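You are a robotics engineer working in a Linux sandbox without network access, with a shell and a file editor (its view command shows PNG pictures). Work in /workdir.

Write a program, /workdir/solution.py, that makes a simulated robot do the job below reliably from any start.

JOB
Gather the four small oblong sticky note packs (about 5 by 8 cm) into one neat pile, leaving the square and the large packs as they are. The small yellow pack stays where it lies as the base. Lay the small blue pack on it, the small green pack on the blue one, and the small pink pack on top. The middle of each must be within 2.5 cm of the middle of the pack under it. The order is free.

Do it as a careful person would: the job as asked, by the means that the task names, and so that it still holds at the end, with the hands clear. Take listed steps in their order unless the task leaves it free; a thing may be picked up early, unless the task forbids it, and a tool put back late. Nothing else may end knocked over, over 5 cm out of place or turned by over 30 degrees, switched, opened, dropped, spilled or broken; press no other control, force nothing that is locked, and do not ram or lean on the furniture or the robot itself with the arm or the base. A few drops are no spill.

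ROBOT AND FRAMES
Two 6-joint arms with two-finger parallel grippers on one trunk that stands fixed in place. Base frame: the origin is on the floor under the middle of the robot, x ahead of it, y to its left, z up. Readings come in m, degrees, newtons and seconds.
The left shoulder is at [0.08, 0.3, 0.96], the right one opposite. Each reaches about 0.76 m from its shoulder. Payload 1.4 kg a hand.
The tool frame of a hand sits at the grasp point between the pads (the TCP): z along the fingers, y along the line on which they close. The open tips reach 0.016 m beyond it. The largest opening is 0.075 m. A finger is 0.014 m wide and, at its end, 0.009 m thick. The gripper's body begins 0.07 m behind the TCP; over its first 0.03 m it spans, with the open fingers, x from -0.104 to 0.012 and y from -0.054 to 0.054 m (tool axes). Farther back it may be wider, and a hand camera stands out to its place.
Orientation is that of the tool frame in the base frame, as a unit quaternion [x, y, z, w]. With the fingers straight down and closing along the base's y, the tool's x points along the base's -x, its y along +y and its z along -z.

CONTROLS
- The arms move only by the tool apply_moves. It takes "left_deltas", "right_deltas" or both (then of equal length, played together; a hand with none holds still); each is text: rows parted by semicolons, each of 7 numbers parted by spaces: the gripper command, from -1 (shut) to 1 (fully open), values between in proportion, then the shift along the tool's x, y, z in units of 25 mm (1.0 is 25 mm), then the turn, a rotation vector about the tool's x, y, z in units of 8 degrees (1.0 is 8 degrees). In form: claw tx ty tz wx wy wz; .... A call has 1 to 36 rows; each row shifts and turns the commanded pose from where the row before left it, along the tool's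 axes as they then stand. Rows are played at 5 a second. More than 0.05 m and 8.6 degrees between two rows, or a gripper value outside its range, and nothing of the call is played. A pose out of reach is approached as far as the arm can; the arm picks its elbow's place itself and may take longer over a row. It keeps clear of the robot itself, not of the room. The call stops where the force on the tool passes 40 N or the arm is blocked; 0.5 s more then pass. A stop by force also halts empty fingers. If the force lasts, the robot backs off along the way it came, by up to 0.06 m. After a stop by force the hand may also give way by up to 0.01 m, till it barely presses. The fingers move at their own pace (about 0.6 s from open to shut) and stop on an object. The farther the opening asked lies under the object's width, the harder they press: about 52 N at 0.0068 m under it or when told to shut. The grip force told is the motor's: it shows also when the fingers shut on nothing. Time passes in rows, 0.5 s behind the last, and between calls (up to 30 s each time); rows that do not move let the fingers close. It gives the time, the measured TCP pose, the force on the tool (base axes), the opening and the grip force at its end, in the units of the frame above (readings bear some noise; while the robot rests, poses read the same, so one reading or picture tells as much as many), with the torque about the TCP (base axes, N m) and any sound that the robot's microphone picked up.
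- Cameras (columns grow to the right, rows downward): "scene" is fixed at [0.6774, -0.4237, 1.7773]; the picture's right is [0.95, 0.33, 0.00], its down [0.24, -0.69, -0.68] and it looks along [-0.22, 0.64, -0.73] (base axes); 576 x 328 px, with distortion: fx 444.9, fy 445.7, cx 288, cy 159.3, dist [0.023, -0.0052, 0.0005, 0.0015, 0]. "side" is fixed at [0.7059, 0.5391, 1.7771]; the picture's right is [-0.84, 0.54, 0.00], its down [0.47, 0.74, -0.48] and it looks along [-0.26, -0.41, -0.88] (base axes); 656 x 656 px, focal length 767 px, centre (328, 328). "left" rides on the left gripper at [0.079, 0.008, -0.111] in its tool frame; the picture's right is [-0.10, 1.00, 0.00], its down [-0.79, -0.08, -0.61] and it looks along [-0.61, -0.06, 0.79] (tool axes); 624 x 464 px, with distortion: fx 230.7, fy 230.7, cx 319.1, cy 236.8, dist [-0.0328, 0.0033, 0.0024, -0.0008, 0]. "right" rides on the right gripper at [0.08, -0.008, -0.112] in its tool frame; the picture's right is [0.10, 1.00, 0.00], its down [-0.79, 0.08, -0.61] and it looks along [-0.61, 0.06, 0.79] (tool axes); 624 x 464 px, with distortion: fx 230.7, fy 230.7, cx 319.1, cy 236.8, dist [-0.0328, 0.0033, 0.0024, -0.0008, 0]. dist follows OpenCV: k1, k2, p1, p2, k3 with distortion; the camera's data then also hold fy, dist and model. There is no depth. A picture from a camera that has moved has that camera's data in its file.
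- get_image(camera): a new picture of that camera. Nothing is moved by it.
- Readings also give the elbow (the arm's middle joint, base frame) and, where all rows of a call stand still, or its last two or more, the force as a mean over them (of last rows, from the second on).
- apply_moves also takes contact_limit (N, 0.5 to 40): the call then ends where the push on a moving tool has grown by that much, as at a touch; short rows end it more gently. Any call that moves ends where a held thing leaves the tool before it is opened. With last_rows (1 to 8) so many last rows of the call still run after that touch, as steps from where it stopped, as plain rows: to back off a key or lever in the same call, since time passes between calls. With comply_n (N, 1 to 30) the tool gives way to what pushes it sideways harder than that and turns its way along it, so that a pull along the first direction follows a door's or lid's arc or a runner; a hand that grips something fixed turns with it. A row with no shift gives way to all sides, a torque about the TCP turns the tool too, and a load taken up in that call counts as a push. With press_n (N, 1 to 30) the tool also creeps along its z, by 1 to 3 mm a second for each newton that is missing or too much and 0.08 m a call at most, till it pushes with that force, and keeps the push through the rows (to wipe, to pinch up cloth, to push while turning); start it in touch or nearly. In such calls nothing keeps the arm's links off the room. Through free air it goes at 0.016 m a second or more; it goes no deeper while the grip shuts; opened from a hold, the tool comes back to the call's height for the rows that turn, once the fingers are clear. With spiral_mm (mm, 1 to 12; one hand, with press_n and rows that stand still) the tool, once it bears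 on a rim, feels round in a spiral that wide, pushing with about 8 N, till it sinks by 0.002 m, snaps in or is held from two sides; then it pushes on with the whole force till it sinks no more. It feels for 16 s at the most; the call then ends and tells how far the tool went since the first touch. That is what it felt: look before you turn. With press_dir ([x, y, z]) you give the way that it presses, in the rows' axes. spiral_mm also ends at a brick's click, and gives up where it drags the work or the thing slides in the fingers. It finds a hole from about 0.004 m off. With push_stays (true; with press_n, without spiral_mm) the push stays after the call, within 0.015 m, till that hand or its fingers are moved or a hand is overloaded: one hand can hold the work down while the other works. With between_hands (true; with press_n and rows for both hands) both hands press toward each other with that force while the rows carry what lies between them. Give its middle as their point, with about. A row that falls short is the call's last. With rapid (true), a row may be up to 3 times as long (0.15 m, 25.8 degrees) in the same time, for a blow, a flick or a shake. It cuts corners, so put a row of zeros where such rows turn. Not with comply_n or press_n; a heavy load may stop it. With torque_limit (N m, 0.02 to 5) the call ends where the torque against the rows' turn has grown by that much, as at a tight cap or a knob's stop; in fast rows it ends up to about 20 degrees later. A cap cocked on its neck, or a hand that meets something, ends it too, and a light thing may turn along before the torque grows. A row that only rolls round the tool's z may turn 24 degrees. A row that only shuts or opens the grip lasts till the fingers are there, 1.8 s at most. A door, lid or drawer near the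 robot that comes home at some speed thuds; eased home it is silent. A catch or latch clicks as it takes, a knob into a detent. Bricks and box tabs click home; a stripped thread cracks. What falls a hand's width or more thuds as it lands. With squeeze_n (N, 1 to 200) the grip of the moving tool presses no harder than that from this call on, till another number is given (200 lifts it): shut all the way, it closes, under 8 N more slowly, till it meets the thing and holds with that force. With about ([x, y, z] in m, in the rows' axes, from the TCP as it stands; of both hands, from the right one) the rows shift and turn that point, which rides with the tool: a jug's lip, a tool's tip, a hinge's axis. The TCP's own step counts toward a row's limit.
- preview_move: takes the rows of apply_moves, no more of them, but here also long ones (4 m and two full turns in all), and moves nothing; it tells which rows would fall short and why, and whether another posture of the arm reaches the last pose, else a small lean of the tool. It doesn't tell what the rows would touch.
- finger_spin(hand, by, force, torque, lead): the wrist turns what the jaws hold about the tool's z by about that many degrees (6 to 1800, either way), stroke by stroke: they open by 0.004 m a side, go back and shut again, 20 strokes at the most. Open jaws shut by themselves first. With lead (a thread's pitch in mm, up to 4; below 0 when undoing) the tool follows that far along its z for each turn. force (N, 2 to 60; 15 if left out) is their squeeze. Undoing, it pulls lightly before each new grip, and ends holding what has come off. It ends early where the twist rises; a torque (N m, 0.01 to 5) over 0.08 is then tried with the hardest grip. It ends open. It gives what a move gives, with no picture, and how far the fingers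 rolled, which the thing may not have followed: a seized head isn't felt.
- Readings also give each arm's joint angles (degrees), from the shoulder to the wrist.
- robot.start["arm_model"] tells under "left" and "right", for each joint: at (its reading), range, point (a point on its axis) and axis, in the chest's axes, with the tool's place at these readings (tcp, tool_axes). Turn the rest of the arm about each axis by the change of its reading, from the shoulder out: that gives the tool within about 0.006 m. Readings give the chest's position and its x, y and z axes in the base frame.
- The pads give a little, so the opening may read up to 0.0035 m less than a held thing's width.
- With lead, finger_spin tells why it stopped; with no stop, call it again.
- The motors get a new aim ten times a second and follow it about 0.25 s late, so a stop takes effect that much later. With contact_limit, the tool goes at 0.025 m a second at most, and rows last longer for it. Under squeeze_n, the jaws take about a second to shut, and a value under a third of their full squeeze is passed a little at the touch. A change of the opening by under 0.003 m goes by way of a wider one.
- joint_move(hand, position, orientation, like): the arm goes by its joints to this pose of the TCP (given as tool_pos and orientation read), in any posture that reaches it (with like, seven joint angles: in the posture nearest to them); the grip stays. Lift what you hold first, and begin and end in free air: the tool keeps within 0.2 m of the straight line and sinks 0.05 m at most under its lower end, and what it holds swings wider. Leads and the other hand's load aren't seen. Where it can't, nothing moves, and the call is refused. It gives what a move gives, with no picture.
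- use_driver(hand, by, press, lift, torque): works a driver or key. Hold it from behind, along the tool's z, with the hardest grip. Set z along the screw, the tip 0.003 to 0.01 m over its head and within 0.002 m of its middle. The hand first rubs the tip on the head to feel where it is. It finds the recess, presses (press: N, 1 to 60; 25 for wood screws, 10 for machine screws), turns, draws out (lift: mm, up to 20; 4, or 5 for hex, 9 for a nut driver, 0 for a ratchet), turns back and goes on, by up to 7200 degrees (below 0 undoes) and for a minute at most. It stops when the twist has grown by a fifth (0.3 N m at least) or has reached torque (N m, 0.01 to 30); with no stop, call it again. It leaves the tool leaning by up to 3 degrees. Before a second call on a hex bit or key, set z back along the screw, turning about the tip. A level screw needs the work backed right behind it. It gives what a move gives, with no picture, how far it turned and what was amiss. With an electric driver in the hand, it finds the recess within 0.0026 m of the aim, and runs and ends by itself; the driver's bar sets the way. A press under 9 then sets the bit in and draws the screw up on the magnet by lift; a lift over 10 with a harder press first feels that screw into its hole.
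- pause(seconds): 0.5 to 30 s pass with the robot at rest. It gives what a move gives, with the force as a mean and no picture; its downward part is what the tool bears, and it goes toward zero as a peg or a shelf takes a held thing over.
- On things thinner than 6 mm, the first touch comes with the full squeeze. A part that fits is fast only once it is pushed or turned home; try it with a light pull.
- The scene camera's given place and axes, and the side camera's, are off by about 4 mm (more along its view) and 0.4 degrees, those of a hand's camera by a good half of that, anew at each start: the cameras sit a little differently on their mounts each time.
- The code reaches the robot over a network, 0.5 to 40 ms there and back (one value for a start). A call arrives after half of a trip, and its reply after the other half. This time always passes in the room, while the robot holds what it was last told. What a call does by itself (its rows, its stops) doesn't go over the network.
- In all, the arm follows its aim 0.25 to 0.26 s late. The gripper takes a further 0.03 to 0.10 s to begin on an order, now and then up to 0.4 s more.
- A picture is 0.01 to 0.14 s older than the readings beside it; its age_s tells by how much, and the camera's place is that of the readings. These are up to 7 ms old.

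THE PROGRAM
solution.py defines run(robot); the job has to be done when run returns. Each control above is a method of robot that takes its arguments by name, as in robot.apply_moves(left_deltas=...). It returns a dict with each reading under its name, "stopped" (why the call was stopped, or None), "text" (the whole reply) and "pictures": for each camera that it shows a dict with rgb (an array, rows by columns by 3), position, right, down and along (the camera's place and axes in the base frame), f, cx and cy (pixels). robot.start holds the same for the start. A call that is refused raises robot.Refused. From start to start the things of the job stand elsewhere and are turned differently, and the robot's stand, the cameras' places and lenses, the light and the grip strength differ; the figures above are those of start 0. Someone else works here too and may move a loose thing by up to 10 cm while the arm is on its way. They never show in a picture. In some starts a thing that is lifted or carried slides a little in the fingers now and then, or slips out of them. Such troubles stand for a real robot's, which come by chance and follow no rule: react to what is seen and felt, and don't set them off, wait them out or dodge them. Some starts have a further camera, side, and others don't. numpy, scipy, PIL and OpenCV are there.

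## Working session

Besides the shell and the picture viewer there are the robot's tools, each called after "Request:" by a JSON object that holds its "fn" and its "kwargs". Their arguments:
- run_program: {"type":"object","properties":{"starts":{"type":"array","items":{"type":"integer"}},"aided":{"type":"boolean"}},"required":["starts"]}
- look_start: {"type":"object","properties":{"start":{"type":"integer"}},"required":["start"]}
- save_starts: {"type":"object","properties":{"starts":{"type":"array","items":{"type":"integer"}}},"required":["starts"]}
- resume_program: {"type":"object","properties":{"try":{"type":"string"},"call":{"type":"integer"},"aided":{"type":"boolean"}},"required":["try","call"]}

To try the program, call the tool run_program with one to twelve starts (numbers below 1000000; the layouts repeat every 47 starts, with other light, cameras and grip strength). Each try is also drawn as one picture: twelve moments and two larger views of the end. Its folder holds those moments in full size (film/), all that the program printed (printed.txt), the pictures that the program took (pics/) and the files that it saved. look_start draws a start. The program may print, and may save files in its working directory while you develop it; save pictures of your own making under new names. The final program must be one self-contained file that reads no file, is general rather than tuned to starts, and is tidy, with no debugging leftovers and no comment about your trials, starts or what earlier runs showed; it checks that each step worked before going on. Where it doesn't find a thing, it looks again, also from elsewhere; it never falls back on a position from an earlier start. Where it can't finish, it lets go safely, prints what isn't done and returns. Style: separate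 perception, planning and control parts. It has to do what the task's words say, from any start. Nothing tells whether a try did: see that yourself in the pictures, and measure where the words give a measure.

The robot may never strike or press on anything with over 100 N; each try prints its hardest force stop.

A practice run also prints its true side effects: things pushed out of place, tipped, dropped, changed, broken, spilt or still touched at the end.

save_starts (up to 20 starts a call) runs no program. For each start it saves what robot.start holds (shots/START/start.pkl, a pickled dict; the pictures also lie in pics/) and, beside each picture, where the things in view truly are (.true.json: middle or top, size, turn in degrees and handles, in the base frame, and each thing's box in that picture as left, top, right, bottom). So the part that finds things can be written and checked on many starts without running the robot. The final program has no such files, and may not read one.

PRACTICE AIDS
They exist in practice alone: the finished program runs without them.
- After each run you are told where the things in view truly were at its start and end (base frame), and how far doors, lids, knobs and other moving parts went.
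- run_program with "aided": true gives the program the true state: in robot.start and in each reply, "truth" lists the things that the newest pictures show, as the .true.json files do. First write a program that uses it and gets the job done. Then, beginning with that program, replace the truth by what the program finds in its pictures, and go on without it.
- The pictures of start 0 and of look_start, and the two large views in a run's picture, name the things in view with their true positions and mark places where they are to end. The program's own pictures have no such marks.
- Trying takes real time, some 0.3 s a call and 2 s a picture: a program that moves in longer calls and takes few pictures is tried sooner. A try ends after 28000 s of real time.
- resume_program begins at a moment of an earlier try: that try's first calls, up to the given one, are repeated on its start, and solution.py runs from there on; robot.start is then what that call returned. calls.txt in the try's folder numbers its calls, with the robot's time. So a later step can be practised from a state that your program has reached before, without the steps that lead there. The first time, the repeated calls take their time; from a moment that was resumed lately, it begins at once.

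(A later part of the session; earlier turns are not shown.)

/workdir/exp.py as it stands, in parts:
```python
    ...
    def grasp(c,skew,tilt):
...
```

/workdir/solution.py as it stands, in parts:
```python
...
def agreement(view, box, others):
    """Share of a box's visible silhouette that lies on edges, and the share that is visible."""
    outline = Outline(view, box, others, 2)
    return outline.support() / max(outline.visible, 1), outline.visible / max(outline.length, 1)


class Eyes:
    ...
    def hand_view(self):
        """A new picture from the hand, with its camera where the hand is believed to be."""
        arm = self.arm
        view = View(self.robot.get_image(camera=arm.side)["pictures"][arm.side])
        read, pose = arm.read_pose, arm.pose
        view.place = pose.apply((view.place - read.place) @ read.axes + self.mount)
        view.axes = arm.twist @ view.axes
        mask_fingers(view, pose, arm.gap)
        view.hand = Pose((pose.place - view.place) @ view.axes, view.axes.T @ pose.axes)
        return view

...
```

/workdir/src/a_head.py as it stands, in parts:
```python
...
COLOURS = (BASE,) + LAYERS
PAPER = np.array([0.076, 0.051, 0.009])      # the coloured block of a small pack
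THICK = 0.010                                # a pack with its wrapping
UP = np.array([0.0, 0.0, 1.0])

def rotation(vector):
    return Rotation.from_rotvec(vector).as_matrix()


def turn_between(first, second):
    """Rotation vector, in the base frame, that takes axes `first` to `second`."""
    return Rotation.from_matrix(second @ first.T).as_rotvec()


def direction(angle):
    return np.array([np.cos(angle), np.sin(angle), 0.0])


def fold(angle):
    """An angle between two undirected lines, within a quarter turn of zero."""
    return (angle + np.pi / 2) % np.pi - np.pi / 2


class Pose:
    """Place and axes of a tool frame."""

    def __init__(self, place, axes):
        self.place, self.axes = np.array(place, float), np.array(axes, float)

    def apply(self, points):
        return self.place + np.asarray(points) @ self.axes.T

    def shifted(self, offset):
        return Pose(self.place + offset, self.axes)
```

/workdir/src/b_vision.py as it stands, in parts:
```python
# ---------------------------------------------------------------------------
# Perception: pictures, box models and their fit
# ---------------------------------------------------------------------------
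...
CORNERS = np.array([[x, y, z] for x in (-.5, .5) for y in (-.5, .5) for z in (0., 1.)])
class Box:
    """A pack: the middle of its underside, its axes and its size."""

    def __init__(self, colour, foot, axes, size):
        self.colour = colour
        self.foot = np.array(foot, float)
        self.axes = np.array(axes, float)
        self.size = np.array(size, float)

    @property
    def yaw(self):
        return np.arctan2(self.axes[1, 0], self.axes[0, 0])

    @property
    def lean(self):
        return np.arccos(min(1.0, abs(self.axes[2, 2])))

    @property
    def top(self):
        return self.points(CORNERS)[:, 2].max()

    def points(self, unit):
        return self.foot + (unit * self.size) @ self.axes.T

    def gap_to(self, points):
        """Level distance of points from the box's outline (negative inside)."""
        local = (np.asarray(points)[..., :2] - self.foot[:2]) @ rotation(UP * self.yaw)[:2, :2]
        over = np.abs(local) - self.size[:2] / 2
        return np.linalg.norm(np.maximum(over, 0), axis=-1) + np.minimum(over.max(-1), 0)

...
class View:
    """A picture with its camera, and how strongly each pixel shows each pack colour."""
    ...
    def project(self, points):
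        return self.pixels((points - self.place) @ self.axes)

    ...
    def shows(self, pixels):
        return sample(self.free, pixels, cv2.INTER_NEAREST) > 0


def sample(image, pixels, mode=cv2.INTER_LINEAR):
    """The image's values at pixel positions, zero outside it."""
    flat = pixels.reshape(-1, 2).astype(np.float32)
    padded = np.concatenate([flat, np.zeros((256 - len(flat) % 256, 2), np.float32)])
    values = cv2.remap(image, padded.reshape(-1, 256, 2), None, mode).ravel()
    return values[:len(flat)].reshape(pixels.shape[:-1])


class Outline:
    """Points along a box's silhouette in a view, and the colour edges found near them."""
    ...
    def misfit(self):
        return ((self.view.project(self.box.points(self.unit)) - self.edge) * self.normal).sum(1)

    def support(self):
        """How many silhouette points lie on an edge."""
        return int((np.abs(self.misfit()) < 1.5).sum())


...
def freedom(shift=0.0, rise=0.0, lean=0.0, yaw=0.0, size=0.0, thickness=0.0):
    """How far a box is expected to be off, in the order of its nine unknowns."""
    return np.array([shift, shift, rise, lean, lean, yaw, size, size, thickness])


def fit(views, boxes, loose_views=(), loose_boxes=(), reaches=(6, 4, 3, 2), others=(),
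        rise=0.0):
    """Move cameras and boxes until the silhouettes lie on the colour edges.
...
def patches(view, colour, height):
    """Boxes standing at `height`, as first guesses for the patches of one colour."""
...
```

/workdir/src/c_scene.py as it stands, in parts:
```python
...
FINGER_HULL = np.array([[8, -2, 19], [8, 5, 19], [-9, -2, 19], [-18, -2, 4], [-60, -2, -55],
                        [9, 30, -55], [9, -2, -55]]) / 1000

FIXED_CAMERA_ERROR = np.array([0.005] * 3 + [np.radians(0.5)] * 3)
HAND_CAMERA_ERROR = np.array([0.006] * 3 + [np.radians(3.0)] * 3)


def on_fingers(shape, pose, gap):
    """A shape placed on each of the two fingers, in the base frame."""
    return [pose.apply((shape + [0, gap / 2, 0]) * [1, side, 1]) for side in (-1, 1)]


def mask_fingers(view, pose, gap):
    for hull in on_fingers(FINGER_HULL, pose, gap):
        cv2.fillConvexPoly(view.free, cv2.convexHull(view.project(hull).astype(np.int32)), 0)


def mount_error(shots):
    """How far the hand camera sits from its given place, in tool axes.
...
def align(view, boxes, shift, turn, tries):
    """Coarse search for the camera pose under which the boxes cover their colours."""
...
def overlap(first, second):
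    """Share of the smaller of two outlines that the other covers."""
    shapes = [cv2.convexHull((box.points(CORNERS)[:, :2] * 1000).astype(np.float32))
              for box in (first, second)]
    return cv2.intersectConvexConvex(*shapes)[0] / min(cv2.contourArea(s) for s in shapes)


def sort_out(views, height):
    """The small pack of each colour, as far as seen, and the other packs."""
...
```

```bash
cd /workdir; python - <<'E'
import re
s=open('src/a_head.py').read()
s=s.replace('''def turn_between(first, second):
    """Rotation vector, in the base frame, that takes axes `first` to `second`."""
    return Rotation.from_matrix(second @ first.T).as_rotvec()


def direction(angle):
    return np.array([np.cos(angle), np.sin(angle), 0.0])
''','''def direction(angle):
    return np.stack([np.cos(angle), np.sin(angle), np.zeros_like(angle)], -1)


def times(length, vector):
    return np.asarray(length)[..., None] * vector


def combinations(*choices):
    """Every combination of the choices, as one flat array per choice."""
    return [grid.ravel() for grid in np.meshgrid(*choices, indexing="ij")]
''')
s=s[:s.index('class Pose')]+'''class Pose:
    """Place and axes of a frame, or of many."""

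    def __init__(self, place, axes):
        self.place, self.axes = np.array(place, float), np.array(axes, float)

    def apply(self, points):
        return self.place + np.einsum("...ij,...j->...i", self.axes, points)

    def then(self, inner):
        """The outer pose of a frame that is given within this one."""
        return Pose(self.apply(inner.place), self.axes @ inner.axes)

    def inverse(self):
        return Pose(-self.place @ self.axes, self.axes.T)


class Unfinished(Exception):
    """The job can't be taken any further."""

'''
s=s.replace('THICK = 0.010                                # a pack with its wrapping\n','''WRAPPED = np.array([0.079, 0.054, 0.010])    # the same with its film
THICK = WRAPPED[2]
''')
open('src/a_head.py','w').write(s)

s=open('src/b_vision.py').read()
s=s.replace('''    def points(self, unit):
        return''','''    @property
    def pose(self):
        return Pose(self.foot, self.axes)

    def at(self, pose):
        return Box(self.colour, pose.place, pose.axes, self.size)

    def flat_at(self, height):
        return self.at(Pose([*self.foot[:2], height], rotation(UP * self.yaw)))

    def points(self, unit):
        return''')
s=s.replace('''        return sample(self.free, pixels, cv2.INTER_NEAREST) > 0
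''','''        return sample(self.free, pixels, cv2.INTER_NEAREST) > 0

    def paint(self, image, points, value):
        """Fill the picture of the points' hull, unless it reaches behind the camera."""
        if ((points - self.place) @ self.axes[:, 2]).min() > 0.01:
            cv2.fillConvexPoly(image, cv2.convexHull(self.project(points).astype(np.int32)), value)
''')
s=s.replace('''        return int((np.abs(self.misfit()) < 1.5).sum())
''','''        distance = np.linalg.norm(self.box.points(self.unit) - self.view.place, axis=1)
        return (np.abs(self.misfit()) < np.maximum(1.5, 0.0012 * self.view.focal[0] / distance)).sum()
''')
open('src/b_vision.py','w').write(s)

s=open('src/c_scene.py').read()
s=s.replace('''def mask_fingers(view, pose, gap):
    for hull in on_fingers(FINGER_HULL, pose, gap):
        cv2.fillConvexPoly(view.free, cv2.convexHull(view.project(hull).astype(np.int32)), 0)


''','')
s=s.replace('''FIXED_CAMERA_ERROR = np.array([0.005] * 3 + [np.radians(0.5)] * 3)
HAND_CAMERA_ERROR = np.array([0.006] * 3 + [np.radians(3.0)] * 3)
''','''HAND_ERROR = np.array([0.006] * 3 + [np.radians(3.0)] * 3)    # true pose against the reading
HAND_DRIFT = np.array([0.003] * 3 + [np.radians(1.2)] * 3)    # its change from look to look
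''')
open('src/c_scene.py','w').write(s)
E
cat > src/d_eyes.py <<'E'


def agreement(view, box, others):
    """Share of a box's visible silhouette that lies on edges, and the share that is visible."""
    outline = Outline(view, box, others, 4)
    return outline.support() / max(outline.visible, 1), outline.visible / max(outline.length, 1)


def search(view, box, spread, covers=(), seeds=(), foreign=None, tries=1500):
    """Shift and turn a box, along its own axes, to where it best covers its colour.

    `covers` may hide it, `seeds` are likely poses, `foreign` tells ground that it can't be on.
    """
    inner = np.array([[x, y, z] for x in (-.42, -.2, .2, .42) for y in (-.38, 0, .38)
                      for z in (.2, .85)])
    rim = [[x, y] for x in (-.35, 0, .35) for y in (-.7, .7)] + [
        [x, y] for x in (-.63, .63) for y in (-.25, .25)]
    outer = np.array([[x, y, z] for z in (0, 1) for x, y in rim])
    local = np.concatenate([inner, outer]) * box.size
    doubt = 0.4
    mask = np.where(view.free > 0, np.clip(view.tint[box.colour] / 0.1 - 0.3, 0, 1), doubt)
    for cover in covers:
        view.paint(mask, cover.points(CORNERS), doubt)
    mask = cv2.GaussianBlur(mask, (0, 0), 1) - doubt
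    random = np.random.default_rng(0)
    draws = random.normal(size=(tries, 6)) * spread
    draws[0] = 0
    for row, seed in enumerate(seeds, 1):
        draws[row] = [*((seed.foot - box.foot) @ box.axes)[:2], 0, 0, 0, fold(seed.yaw - box.yaw)]
    for narrowing in (0.010, 0.006, 0.003, 0.0015, None):
        points = box.pose.apply(local @ rotation(draws[:, 3:]).transpose(0, 2, 1)
                                + draws[:, None, :3])
        values = sample(mask, view.project(points))
        if foreign is not None:
            values[foreign(points)] = -doubt
        beyond = values[:, len(inner):].reshape(len(draws), 2, -1).min(1)
        score = (values[:, :len(inner)].sum(1) - beyond.sum(1)
                 - 0.15 * np.linalg.norm(draws / (spread + 1e-9), axis=1))
        elite = draws[np.argsort(-score)[:tries // 50]]
        if narrowing:
            draws = np.repeat(elite, 50, axis=0)
            draws[np.arange(len(draws)) % 50 > 0] += random.normal(size=(len(elite) * 49, 6)) * (
                np.minimum(spread / 2, narrowing * np.repeat([1, 25], 3)))
    return box.at(box.pose.then(Pose(elite[0, :3], rotation(elite[0, 3:]))))


class Shelf:
    """The map: the shelf's height, the small packs, and the ground that other things take."""

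    CELL, CELLS = 0.002, 500

    def __init__(self, height, packs, large, views):
        self.height, self.packs = height, packs
        self.corner = (np.mean([box.foot[:2] for box in packs.values()], axis=0)
                       - self.CELL * self.CELLS / 2)
        self.taken = self._coloured_ground(views)
        self.clearance = self._distance(np.max(list(self.taken.values()), axis=0))
        middles = self._cells(np.array([box.foot for box in large + list(packs.values())]))
        safe = np.zeros((self.CELLS, self.CELLS), np.uint8)
        cv2.fillConvexPoly(safe, cv2.convexHull(middles.round().astype(np.int32)), 1)
        self.brink = self._distance(safe)

    def _cells(self, points):
        return (points[..., :2] - self.corner) / self.CELL

    def _distance(self, grid):
        return np.minimum(cv2.distanceTransform(1 - grid, cv2.DIST_L2, 5) * self.CELL, 1.0)

    def _coloured_ground(self, views):
        """Per colour: the cells that show it, in all views, and hold no small pack."""
        line = np.arange(self.CELLS) * self.CELL
        ground = np.stack([*np.meshgrid(line + self.corner[0], line + self.corner[1]),
                           np.full((self.CELLS, self.CELLS), self.height + 0.007)], -1)
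        shown = {colour: np.zeros(ground.shape[:2], bool) for colour in COLOURS}
        bare = np.zeros(ground.shape[:2], bool)
        for view in views:
            pixels, open_to_view = view.project(ground), view.free.copy()
            for box in self.packs.values():
                view.paint(open_to_view, box.points(CORNERS * [1.12, 1.18, 1.6] - 0.3 * UP), 0)
            seen = sample(open_to_view, pixels, cv2.INTER_NEAREST) > 0
            tints = {colour: sample(view.tint[colour], pixels) > 0.07 for colour in COLOURS}
            bare |= seen & ~np.any(list(tints.values()), axis=0)
            for colour in COLOURS:
                shown[colour] |= seen & tints[colour]
        return {colour: cv2.morphologyEx((shown[colour] & ~bare).astype(np.uint8), cv2.MORPH_OPEN,
                                         np.ones((5, 5), np.uint8)) for colour in COLOURS}

    def has_large(self, colour, points):
        return sample(self.taken[colour], self._cells(points), cv2.INTER_NEAREST) > 0

    def gap_to_large(self, points):
        return sample(self.clearance, self._cells(points))

    def gap(self, points, without=None):
        """Level distance from points to anything that stands higher than they are."""
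        gap = np.where(points[..., 2] < self.height + 2 * THICK, self.gap_to_large(points), 1.0)
        for box in self.besides(without):
            gap = np.where(points[..., 2] < box.top,
                           np.minimum(gap, box.gap_to(points) - 0.0015), gap)
        return gap

    def astray(self, points):
        """How far points lie outside the area between the packs, which is surely shelf."""
        return 1 - sample(1 - self.brink, self._cells(points))

    def besides(self, colour):
        return [box for box in self.packs.values() if box.colour != colour]

    def lying_on(self, box):
        return [other for other in self.besides(box.colour)
                if other.top > box.top + THICK / 3 and overlap(box, other) > 0.03]

    def level(self, box):
        return round((box.foot[2] - self.height) / THICK)

    def bears(self, box):
        """Whether there is something for a flat box to lie on, and nothing in its place."""
        level = self.level(box)
        near = [other for other in self.besides(box.colour) if overlap(box, other) > 0.08]
        if any(self.level(other) == level for other in near):
            return False
        return (level == 0 or any(self.level(other) == level - 1 for other in near)
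                or (level <= 2 and self.gap_to_large(box.foot) < 0.01))


class Eyes:
    """Keeps the map of the packs, and the hand's true place in it, up to date."""

    def __init__(self, robot, arm):
        self.robot, self.arm = robot, arm
        self.shelf = None
        self.mount = np.zeros(3)     # the camera's error on its mount, in tool axes
        self.held = None             # the pack between the fingers, in the tool frame
        self.seen = set()            # the colours that the last look confirmed
        self.lost = {}               # packs that have left the place where they were last seen

    def hand_view(self):
        """A new picture from the hand, with its camera where the hand is believed to be."""
        arm = self.arm
        view = View(self.robot.get_image(camera=arm.side)["pictures"][arm.side])
        view.on_hand = arm.read_pose.inverse().then(Pose(view.place, view.axes))
        self._seat(view, arm.pose, arm.gap)
        return view

    def _seat(self, view, hand, gap):
        camera = hand.then(Pose(view.on_hand.place + self.mount, view.on_hand.axes))
        view.place, view.axes = camera.place, camera.axes
        view.free[:] = 1
        for hull in on_fingers(FINGER_HULL, hand, gap):
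            view.paint(view.free, hull, 0)

    def _hand_in(self, view):
        on_hand = Pose(view.on_hand.place + self.mount, view.on_hand.axes)
        return Pose(view.place, view.axes).then(on_hand.inverse())

    def chart(self, shots, height, rough):
        """Make the map from (view, hand pose, gap) shots, given roughly placed packs."""
        if self.shelf is None:
            self.mount = mount_error(shots)
        for shot in shots:
            self._seat(*shot)
        views = [view for view, _, _ in shots]
        read = np.array([view.place for view in views])
        for index, view in enumerate(views):
            if index:
                view.place = view.place + views[0].place - read[0]
            align(view, rough, 0.012 if index else 0.03, np.radians(3), 5000)
            fit([view], rough, [(view, 3 * HAND_ERROR)], (), (10, 8, 6, 4))
        error = (read - [view.place for view in views]).mean(0)
        height += error[2]
        for view in views:
            view.place = view.place + error
        for _ in range(2):
            packs, large = sort_out(views, height)
            height += fit(views, list(packs.values()) + large,
                          [(view, HAND_ERROR) for view in views],
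                          [(box, freedom(0.008, yaw=0.06)) for box in packs.values()]
                          + [(box, freedom(0.01, 0.005, 0, 0.1, 0.01, 0.008)) for box in large],
                          (8, 6, 4, 3, 2, 2), rise=0.01)
        packs = {colour: box for colour, box in packs.items() if self._sure(views, box)}
        large = [box for box in large if box.size[:2].min() > 0.06 and self._sure(views, box)]
        if len(packs) >= 2:
            self.shelf = Shelf(height, packs, large, views)
            self.arm.seen_at(self._hand_in(views[-1]))

    @staticmethod
    def _sure(views, box):
        marks = [agreement(view, box, ()) for view in views]
        marks = [share for share, visible in marks if visible > 0.6]
        return len(marks) > 0 and np.mean(marks) > 0.6

    def look(self, moved=None):
        """Take a picture and follow the hand and the packs; `moved` was just handled."""
        view, shelf = self.hand_view(), self.shelf
        if self.held is not None:
            self._follow_held(view)
        in_view = [box for box in shelf.packs.values() if self._agreement(view, box)[1] > 0.3]
        guess = Pose(view.place, view.axes)
        steady = [box for box in in_view if box.colour != moved]
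        for _ in range(2):
            view.place, view.axes = guess.place, guess.axes
            if steady:
                align(view, steady, 0.003, np.radians(1), 1000)
                fit([view], steady, [(view, HAND_DRIFT)], (), (8, 6, 4, 3), shelf.besides(None))
            fitting = [box for box in steady if self._agreement(view, box)[0] > 0.4]
            if len(fitting) == len(steady):
                break
            steady = fitting
        missing = [box for box in in_view if box not in steady]
        for box in missing:
            self.lost[box.colour] = shelf.packs.pop(box.colour)
        for box in sorted(self.lost.values(), key=lambda box: box.foot[2]):
            found = self._find(view, box, steady)
            if found is not None:
                shelf.packs[box.colour] = found
                steady.append(found)
                del self.lost[box.colour]
        fit([view], steady, [(view, HAND_DRIFT)],
            [(box, freedom(0.002, yaw=0.03)) for box in steady], (5, 4, 3, 2), shelf.besides(None))
        self.seen = {box.colour for box in steady}
        self.arm.seen_at(self._hand_in(view))

    def _agreement(self, view, box):
        return agreement(view, box, self.shelf.besides(box.colour))

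    def _follow_held(self, view):
        """Measure how the held pack sits between the fingers, and hide it from the view."""
        hand = self._hand_in(view)
        box = search(view, self.held.at(hand.then(self.held.pose)),
                     np.array([0.008, 0.0005, 0.002, 0, 0.08, 0]))
        fit([view], [box], (), [(box, freedom(0.003, 0.002, 0.04, 0.02))], (6, 4, 3, 2))
        if agreement(view, box, ())[0] > 0.4:
            self.held = box.at(hand.inverse().then(box.pose))
        view.paint(view.free, box.points(CORNERS * [1.08, 1.1, 1.4] - 0.2 * UP), 0)

    def _find(self, view, last, steady):
        """A pack that isn't where it was: flat on the shelf, on another pack, or leaning."""
        shelf, colour = self.shelf, last.colour
        others = shelf.besides(colour)
        rated = []
        for level in range(len(COLOURS)):
            height = shelf.height + level * THICK
            box = search(view, last.flat_at(height), np.array([0.04, 0.04, 0, 0, 0, 0.7]),
                         [other for other in others if other.top > height + THICK],
                         patches(view, colour, height),
                         lambda points: shelf.has_large(colour, points))
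            if shelf.bears(box):
                rated.append(self._tried(view, box, steady, freedom(0.02, yaw=0.2)))
            if level < 2 and (shelf.gap(box.flat_at(shelf.height).points(CORNERS)) < 0.01).any():
                merit, box = self._tried(view, box, steady, freedom(0.02, 0.008, 0.2, 0.2))
                if box.lean > np.radians(5):
                    rated.append((merit - 0.1, box))
        merit, box = max(rated, key=lambda pair: pair[0], default=(0, None))
        return box if merit > 0.55 else None

    def _tried(self, view, box, steady, spread):
        """A box fitted along with a copy of the camera, and how well it then fits."""
        view, box = copy.copy(view), copy.copy(box)
        fit([view], [box] + steady, [(view, HAND_DRIFT)], [(box, spread)], (10, 8, 6, 4, 3, 2),
            self.shelf.besides(box.colour))
        share, visible = self._agreement(view, box)
        own = 1 - self.shelf.has_large(box.colour, box.points(CORNERS * 0.5)).mean()
        return share * own * min(1, visible / 0.5), box

E
cat > src/e_kin.py <<'E'

# ---------------------------------------------------------------------------
# Planning: what the arm can reach
# ---------------------------------------------------------------------------

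OPEN = 0.075
TIP = np.array([0.006, 0.0, 0.016])          # the fingers' lowest point when they lean


class Stance:
    """The hand with level jaws: where its fingertips are, which way and how far it leans.

    The three may be arrays, for many stances at once.
    """

    def __init__(self, tip, heading, tilt):
        self.tip = np.array(tip, float)
        self.heading, self.tilt = np.broadcast_arrays(heading, tilt)

    def __getitem__(self, index):
        return Stance(self.tip[index], self.heading[index], self.tilt[index])

    @classmethod
    def of(cls, pose):
        heading = np.arctan2(-pose.axes[0, 1], pose.axes[1, 1])
        fingers = pose.axes[:, 2]
        return cls(pose.apply(TIP), heading, np.arctan2(fingers @ direction(heading), -fingers[2]))

    @property
    def pose(self):
        fingers = times(np.sin(self.tilt), direction(self.heading)) - times(np.cos(self.tilt), UP)
        jaws = direction(self.heading + np.pi / 2)
        axes = np.stack([np.cross(jaws, fingers), jaws, fingers], -1)
        return Pose(self.tip - axes @ TIP, axes)

    def shifted(self, offset):
        return Stance(self.tip + offset, self.heading, self.tilt)

    def raised(self, height):
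        return self.shifted(times(height, UP))

    def at_height(self, height):
        return self.raised(height - self.tip[..., 2])

    def toward(self, other, share):
        return Stance(self.tip + share * (other.tip - self.tip),
                      self.heading + share * (other.heading - self.heading),
                      self.tilt + share * (other.tilt - self.tilt))

    def following(self, before, after):
        """The same stance toward a pack that has turned out to lie a little differently."""
        turn = fold(after.yaw - before.yaw)
        return Stance(after.foot + rotation(UP * turn) @ (self.tip - before.foot),
                      self.heading + turn, self.tilt)


class Reach:
    """Closed-form inverse kinematics of one arm, with its lengths from the robot's model."""

    def __init__(self, start, side):
        model = start["arm_model"][side]
        point, axis = np.array(model["point"]), np.array(model["axis"])
        tool_axes = np.array(model["tool_axes"]).T
        self.origin = np.array(start["chest position"]) + [point[0, 0], point[0, 1], point[1, 2]]
        self.shoulder = np.linalg.norm((point[1] - point[0])[:2])
        upper, fore = point[3] - point[1], point[4] - point[3]
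        self.upper, self.fore = np.linalg.norm(upper), np.linalg.norm(fore)
        wrist = point[5] + axis[5] * ((point[6] - point[5]) @ axis[5])
        self.link = np.linalg.norm(wrist - point[4])
        self.wrist = (wrist - model["tcp"]) @ tool_axes
        self.elbow_zero = np.radians(model["at"][3]) - np.arccos(
            upper @ fore / (self.upper * self.fore))
        self.pitch_limit = np.radians(model["range"][4][1] - 3)
        self.swing_limit = np.radians(model["range"][5][1] - 90 - 5)
        self.roll_limit = np.radians(model["range"][6][1] - 5)

    def bearing(self, place):
        return np.arctan2(place[..., 1] - self.origin[1], place[..., 0] - self.origin[0])

    def distance(self, place):
        return np.linalg.norm(place[..., :2] - self.origin[:2], axis=-1) - self.shoulder

    def place(self, bearing, distance, height):
        return (self.origin * [1, 1, 0] + times(distance + self.shoulder, direction(bearing))
                + UP * height)

    def room(self, pose):
        """What is left of the arm's length, and of the wrist's ranges (a radian as 0.1 m)."""
        wrist = pose.apply(self.wrist)
        out = direction(self.bearing(wrist))
        fingers = pose.axes[..., 2]
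        swing = np.arcsin(np.cross(out, fingers)[..., 2])
        lean = np.arctan2((fingers * out).sum(-1), -fingers[..., 2])
        unrolled = -times(np.cos(lean), out) - times(np.sin(lean), UP)
        roll = np.arccos(np.clip((pose.axes[..., 0] * unrolled).sum(-1), -1, 1))
        ahead = self.distance(wrist) - self.link * np.sin(lean)
        above = wrist[..., 2] - self.origin[2] + self.link * np.cos(lean)
        span = np.hypot(ahead, above)
        bend = np.arccos(np.clip((span ** 2 - self.upper ** 2 - self.fore ** 2)
                                 / (2 * self.upper * self.fore), -1, 1))
        shoulder = np.arctan2(ahead, above) - np.arctan2(
            self.fore * np.sin(bend), self.upper + self.fore * np.cos(bend))
        pitch = np.pi - lean - shoulder - bend - self.elbow_zero
        angles = np.min([self.pitch_limit - np.abs(pitch), self.swing_limit - np.abs(swing),
                         self.roll_limit - roll], axis=0)
        return self.upper + self.fore - 0.004 - span, 0.1 * angles

E
cat > src/f_plan.py <<'E'

# ---------------------------------------------------------------------------
# Planning: grasps, placings and pushes
# ---------------------------------------------------------------------------

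TILT = np.radians(44)        # a lean that reaches far and keeps the camera off the shelf
HOVER = 0.016                # fingertips this far up pass over a pack
GRIP_HEIGHT = 0.0015         # of the fingertips above a pack's underside
FINGER_WIDTH = 0.016         # where the leaning finger meets a pack
PUSHER = 0.011               # radius of the shut fingertips
RIM = np.array([[x, y, 0.3] for x in (-.52, -.26, 0, .26, .52) for y in (-.53, 0, .53)
                if abs(x) > 0.5 or y])


def hand_gap(shelf, stance, opening, without):
    """The least level distance from the fingers and the camera to the things on the shelf."""
    pose = stance.pose
    gaps = [shelf.gap(pose.apply([0.090, 0, -0.115]) - 0.010 * UP, without) - 0.025]
    for side in (-1, 1):
        for along, thick in ((0.016, 0.009), (0.004, 0.009), (-0.012, 0.011), (-0.030, 0.016)):
            point = pose.apply([0.006, 0, along]) + times(
                side * (opening + thick) / 2, pose.axes[..., 1])
            gaps.append(shelf.gap(point - 0.003 * UP, without) - thick / 2 - 0.003)
    return np.min(gaps, axis=0)


def plan_place(arm, held, foot, yaw):
    """The stance that lays a held pack (tool frame) at `foot`, as near to `yaw` as it can.

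    Returns the stance and its cost, which is infinite if none is within reach.
    """
    level = np.clip(np.arctan2(-held.axes[0, 2], -held.axes[2, 2]), 0.4, 0.87)
    turn, extra, short = combinations(np.radians(np.arange(-90, 90.1, 2)),
                                      np.radians([0, 3, 6, 9]), [0, 0.005, 0.010])
    bearing = arm.reach.bearing(foot)
    stances = Stance(np.zeros((len(turn), 3)), bearing + turn, level + extra)
    pose = stances.pose
    lowest = np.min([pose.apply(corner)[:, 2] for corner in held.points(CORNERS)], axis=0)
    stances = stances.shifted(foot - times(short, direction(bearing))
                              - pose.apply(held.foot) * [1, 1, 0]).at_height(
        foot[2] - np.minimum(lowest, 0))
    room = arm.slack(stances.raised(HOVER))
    cost = (np.abs(fold(stances.heading - yaw)) + 8 * extra + 200 * short
            + 150 * np.maximum(0.007 - room, 0))
    cost[(room < 0) | (stances.tilt > np.radians(53))] = np.inf
    return stances[cost.argmin()], cost.min()


def held_as(box, stance):
    """Where a pack comes to sit in the tool frame when the jaws shut on it and square it."""
    turn = rotation(UP * fold(stance.heading - box.yaw))
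    held = stance.pose.inverse().then(Pose(box.foot, turn @ box.axes))
    return box.at(Pose(held.place * [1, 0, 1], held.axes))


def plan_grasp(arm, shelf, box, foot, yaw, margin):
    """The stance and opening for taking a pack across its width, or None.

    The pack is to be laid at `foot`; `margin` is the least play around each finger.
    """
    tilts, offsets = np.radians([32, 38, 44, 48]), np.array([0, 0.008, 0.016, 0.024])
    end, skew, opening, tilt, offset = combinations(
        [-np.pi, 0, np.pi], np.radians(np.arange(-22, 22.1, 2)), [OPEN, 0.067], tilts, offsets)
    bearing = arm.reach.bearing(box.foot)
    heading = bearing + fold(box.yaw - bearing) + end + skew
    axis = times(np.sign(direction(heading) @ box.axes[:, 0]), box.axes[:, 0])
    stances = Stance(box.foot - times(offset, axis), heading, tilt).raised(
        GRIP_HEIGHT - abs(box.axes[2, 1]) * box.size[1] / 2)
    stances = stances.at_height(np.maximum(stances.tip[:, 2], shelf.height + GRIP_HEIGHT))
    inside = (opening - WRAPPED[1] / np.cos(skew) - FINGER_WIDTH * np.abs(np.tan(skew))) / 2
    play = np.minimum(inside, hand_gap(shelf, stances, opening, box.colour))
    room = np.minimum(arm.slack(stances), arm.slack(stances.raised(HOVER)))
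    onward = np.array([[plan_place(arm, held_as(box.flat_at(0), Stance(
        box.flat_at(GRIP_HEIGHT).foot - back * direction(box.yaw), box.yaw, lean)), foot, yaw)[1]
        for back in offsets] for lean in tilts])
    cost = (150 * np.maximum(0.010 - play, 0) + 60 * np.maximum(0.010 - room, 0)
            + 1.5 * np.abs(tilt - TILT) + 1200 * offset ** 2 + 0.2 * np.abs(heading - bearing)
            + np.tile(np.minimum(onward, 10).ravel(), len(skew) // onward.size))
    cost[(play < margin) | (room < 0.002)] = np.inf
    best = cost.argmin()
    return (stances[best], opening[best]) if np.isfinite(cost[best]) else None


def slide(middle, yaw, pusher, way, gyration, friction):
    """One step of packs that yield to a round pusher; level vectors are complex numbers."""
    axis = np.exp(1j * yaw)
    local, way = (pusher - middle) / axis, way / axis
    touch = (np.clip(local.real, -WRAPPED[0] / 2, WRAPPED[0] / 2)
             + 1j * np.clip(local.imag, -WRAPPED[1] / 2, WRAPPED[1] / 2))
    distance = np.abs(touch - local) + 1e-9
    normal = (touch - local) / distance + 1e-9
    sticking = way - 1j * touch * (touch.conj() * way).imag / (gyration ** 2 + np.abs(touch) ** 2)
    force = normal * np.exp(1j * np.clip(np.angle(sticking / normal), -friction, friction))
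    spin = (touch.conj() * force).imag / gyration ** 2
    yielding = (normal.conj() * (force + 1j * touch * spin)).real
    amount = np.maximum(PUSHER - distance, 0) / np.maximum(yielding, 0.3)
    return middle + amount * force * axis, yaw + amount * spin


def spatial(level_vector, height):
    return np.stack([level_vector.real, level_vector.imag,
                     np.full(level_vector.shape, height)], -1)


def widest_headings(arm, bearing, height):
    """Per distance from the shoulder: how far a grasping hand can turn from straight out."""
    distances, turns = np.arange(0.3, 0.8, 0.005), np.radians(np.arange(0, 111, 3))
    distance, turn = combinations(distances, turns)
    room = np.min([arm.slack(Stance(arm.reach.place(bearing, distance, height + HOVER),
                                    bearing + side * turn, TILT)) for side in (-1, 1)], axis=0)
    room = room.reshape(len(distances), -1) - 0.004
    return distances, np.where(room > 0, turns, 0).max(1) + 40 * np.minimum(room.max(1), 0)


def plan_push(arm, shelf, box, random, tries=1500, step=0.003, steps=26):
    """Start and end stance of a push along the shelf that makes a pack easier to grasp."""
    colour, height = box.colour, shelf.height
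    bearing = arm.reach.bearing(box.foot)
    origin, axis = complex(*box.foot[:2]), np.exp(1j * box.yaw)
    around = random.uniform(-0.9, 0.9, (tries, 2)) * WRAPPED[:2] @ [1, 1j]
    around *= 1.01 / np.maximum(np.abs(around.real) * 2 / WRAPPED[0],
                                np.abs(around.imag) * 2 / WRAPPED[1]) * random.uniform(1, 1.3, tries)
    touch = (np.clip(around.real, -WRAPPED[0] / 2, WRAPPED[0] / 2)
             + 1j * np.clip(around.imag, -WRAPPED[1] / 2, WRAPPED[1] / 2))
    outward = (around - touch) / np.abs(around - touch)
    way = -outward * axis * np.exp(1j * random.uniform(-0.9, 0.9, tries))
    start = origin + touch * axis + outward * axis * PUSHER - way * 0.007 / np.abs(
        (way / outward / axis).real)
    heading = arm.reach.bearing(spatial(start, height))
    gyration = np.array([0.040, 0.034, 0.048, 0.040])[:, None]
    friction = np.array([0.55, 0.75, 0.35, 0.55])[:, None]
    aside = 1j * way * np.array([0, 0.004, 0.004, -0.004])[:, None]
    middle, yaw = np.full((4, tries), origin), np.full((4, tries), box.yaw)
    rim = RIM[:, :2] * box.size[:2] @ [1, 1j]
    distances, widest = widest_headings(arm, bearing, height)
    tightest = min(0.006, shelf.gap(spatial(origin + rim * axis, height), colour).min() - 0.001)
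    farthest = max(0.010, shelf.astray(box.foot) + 0.002)
    tilt = np.full(tries, TILT)
    tilt[arm.slack(Stance(spatial(start, height + HOVER), heading, tilt)) < 0.004] = np.radians(49)
    alive = arm.slack(Stance(spatial(start, height + HOVER), heading, tilt)) > 0.002
    best = (np.inf, None)
    for count in range(steps):
        stances = Stance(spatial(start + way * step * count, height), heading, tilt)
        middle, yaw = slide(middle, yaw, start + way * step * count + aside, way, gyration, friction)
        middles, axes = spatial(middle, height), np.exp(1j * yaw)[..., None]
        gap = shelf.gap(spatial(middle[..., None] + rim * axes, height), colour).min(-1)
        alive &= ((gap > tightest) & (shelf.astray(middles) < farthest)).all(0)
        alive &= (hand_gap(shelf, stances, 0, colour) > 0.004) & (arm.slack(stances) > 0.002)
        skew = (np.abs(fold(yaw - arm.reach.bearing(middles)))
                - np.interp(arm.reach.distance(middles), distances, widest))
        beside = shelf.gap(spatial(middle[..., None] + np.array([0.040j, -0.040j]) * axes, height),
                           colour).min(-1)
        awkward = (np.maximum(skew - 0.1, 0) + 30 * np.maximum(0.018 - beside, 0)
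                   + 20 * np.maximum(0.012 - gap, 0))
        cost = awkward.mean(0) + 2 * step * count + 0.3 * (tilt - TILT)
        cost[~alive | (np.abs(middle[0] - origin) < 0.005)] = np.inf
        index = cost.argmin()
        if cost[index] < best[0]:
            first = Stance(spatial(start[index], height), heading[index], tilt[index])
            after = box.at(Pose(middles[0, index], rotation(UP * yaw[0, index])))
            best = (cost[index], (first, stances[index], after))
    return best[1]


def free_spot(arm, shelf, box):
    """The nearest place on the shelf with room to lay a pack down and take it up again."""
    line = np.arange(-0.25, 0.25, 0.01)
    across, along = combinations(line, line)
    spots = spatial(complex(*box.foot[:2]) + across + 1j * along, shelf.height)
    cost = (np.hypot(across, along) + 20 * np.maximum(0.065 - shelf.gap(spots, box.colour), 0)
            + 50 * shelf.astray(spots) + 5 * np.maximum(arm.reach.distance(spots) - 0.56, 0))
    return spots[cost.argmin()]


def lookouts(arm, places, height, spread=1.0):
    """Three stances from which the hand's camera sees packs near the given places."""
    bearings, nearest = arm.reach.bearing(places), arm.reach.distance(places).min()
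    middle, half = (bearings.max() + bearings.min()) / 2, np.radians(10) * spread
    distance = np.clip(nearest - 0.08, 0.33, 0.44)
    return [Stance(arm.reach.place(middle + side * half, distance + 0.02 * abs(side), height),
                   middle + side * (half - np.radians(10)), np.radians(29)) for side in (0, 1, -1)]

E
cat > src/g_arm.py <<'E'

# ---------------------------------------------------------------------------
# Control: moving one arm
# ---------------------------------------------------------------------------

class Arm:
    """One arm, commanded in the frame of the map.

    `offset` and `twist` say how far the hand truly is from its reading, as last seen.
    """

    def __init__(self, robot, side):
        self.robot, self.side = robot, side
        self.reach = Reach(robot.start, side)
        self.reading = robot.start
        self.offset, self.twist = np.zeros(3), np.eye(3)
        self.aim = self.read_pose        # where the present command leaves the tool in free air
        self.opening = OPEN

    @property
    def read_pose(self):
        return Pose(self.reading[self.side + "_tool_pos"],
                    Rotation.from_quat(self.reading[self.side + "_orientation"]).as_matrix())

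    @property
    def pose(self):
        return self._true(self.read_pose)

    @property
    def stance(self):
        return Stance.of(self.pose)

    @property
    def gap(self):
        return self.reading[self.side + "_finger_gap"]

    def _true(self, pose):
        return Pose(pose.place + self.offset, self.twist @ pose.axes)

    def _as_read(self, pose):
        return Pose(pose.place - self.offset, self.twist.T @ pose.axes)

    def seen_at(self, pose):
        self.offset = pose.place - self.read_pose.place
        self.twist = pose.axes @ self.read_pose.axes.T

    def slack(self, stance):
        """Room left to the arm's nearest limit, in metres; negative if there is none."""
        return np.minimum(*self.reach.room(self._as_read(stance.pose)))

    def within_reach(self, stance):
        """The stance, drawn back toward the shoulder as far as the arm's length demands."""
        for _ in range(4):
            lack = max(0.0, -self.reach.room(self._as_read(stance.pose))[0])
            stance = stance.shifted(-lack * direction(self.reach.bearing(stance.tip)))
        return stance

    def move(self, *stances, step=0.02, turn=0.1, touching=False):
        """Go through the stances, `step` metres or `turn` radians a row at the most."""
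        rows, last = [], Stance.of(self._true(self.aim))
        for stance in stances:
            count = int(max(np.linalg.norm(stance.tip - last.tip) / step, np.hypot(
                stance.heading - last.heading, stance.tilt - last.tilt) / turn)) + 1
            for share in np.arange(1, count + 1) / count:
                between = self.within_reach(last.toward(stance, share))
                rows += self._rows_to(self._as_read(between.pose))
            last = stance
        self._play(rows)
        if not touching:
            self.aim = self.read_pose

    def settle(self, stance, tolerance=0.002, tries=4, step=0.01):
        """Move to a stance and take up what the joints' friction leaves over."""
        stance = self.within_reach(stance)
        for _ in range(tries):
            self.move(stance, step=step)
            if np.linalg.norm(self.stance.tip - stance.tip) < tolerance:
                break

    def lower(self, stance, tolerance=0.0015):
        """Come down to a stance gently; returns by how much the fingertips stay above it."""
        for _ in range(4):
            self.move(stance, step=0.005, touching=True)
            left = self.stance.tip[2] - stance.tip[2]
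            commanded = Stance.of(self._true(self.aim)).tip[2]
            if left < tolerance or self.stance.tip[2] - commanded > 0.008:
                break
            stance = stance.raised(-min(left, 0.004))
        return left

    def rise(self, height):
        """Lift the fingertips straight up to at least nearly this height."""
        stance = self.stance.at_height(height)
        for _ in range(4):
            if self.stance.tip[2] > height - 0.005:
                break
            self.move(stance, step=0.01)

    def set_opening(self, opening):
        self.opening = opening
        self._play([np.zeros(6)])

    def _rows_to(self, pose):
        turn = Rotation.from_matrix(self.aim.axes.T @ pose.axes).as_rotvec()
        count = int(max(np.linalg.norm(turn) / 0.14,
                        np.linalg.norm(pose.place - self.aim.place) / 0.045)) + 1
        rows, axes = [], self.aim.axes
        for _ in range(count):
            rows.append(np.concatenate([(pose.place - self.aim.place) @ axes / 0.025,
                                        np.degrees(turn) / 8]) / count)
            axes = axes @ rotation(turn / count)
        self.aim = pose
        return rows

    def _play(self, rows):
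        claw = 2 * self.opening / OPEN - 1
        for first in range(0, len(rows), 36):
            text = "; ".join(" ".join(f"{value:.5f}" for value in (claw, *row))
                             for row in rows[first:first + 36])
            self.reading = self.robot.apply_moves(**{self.side + "_deltas": text})
            if self.reading["stopped"]:
                self.aim = self.read_pose
                break

E
```

```text
(no output)
```

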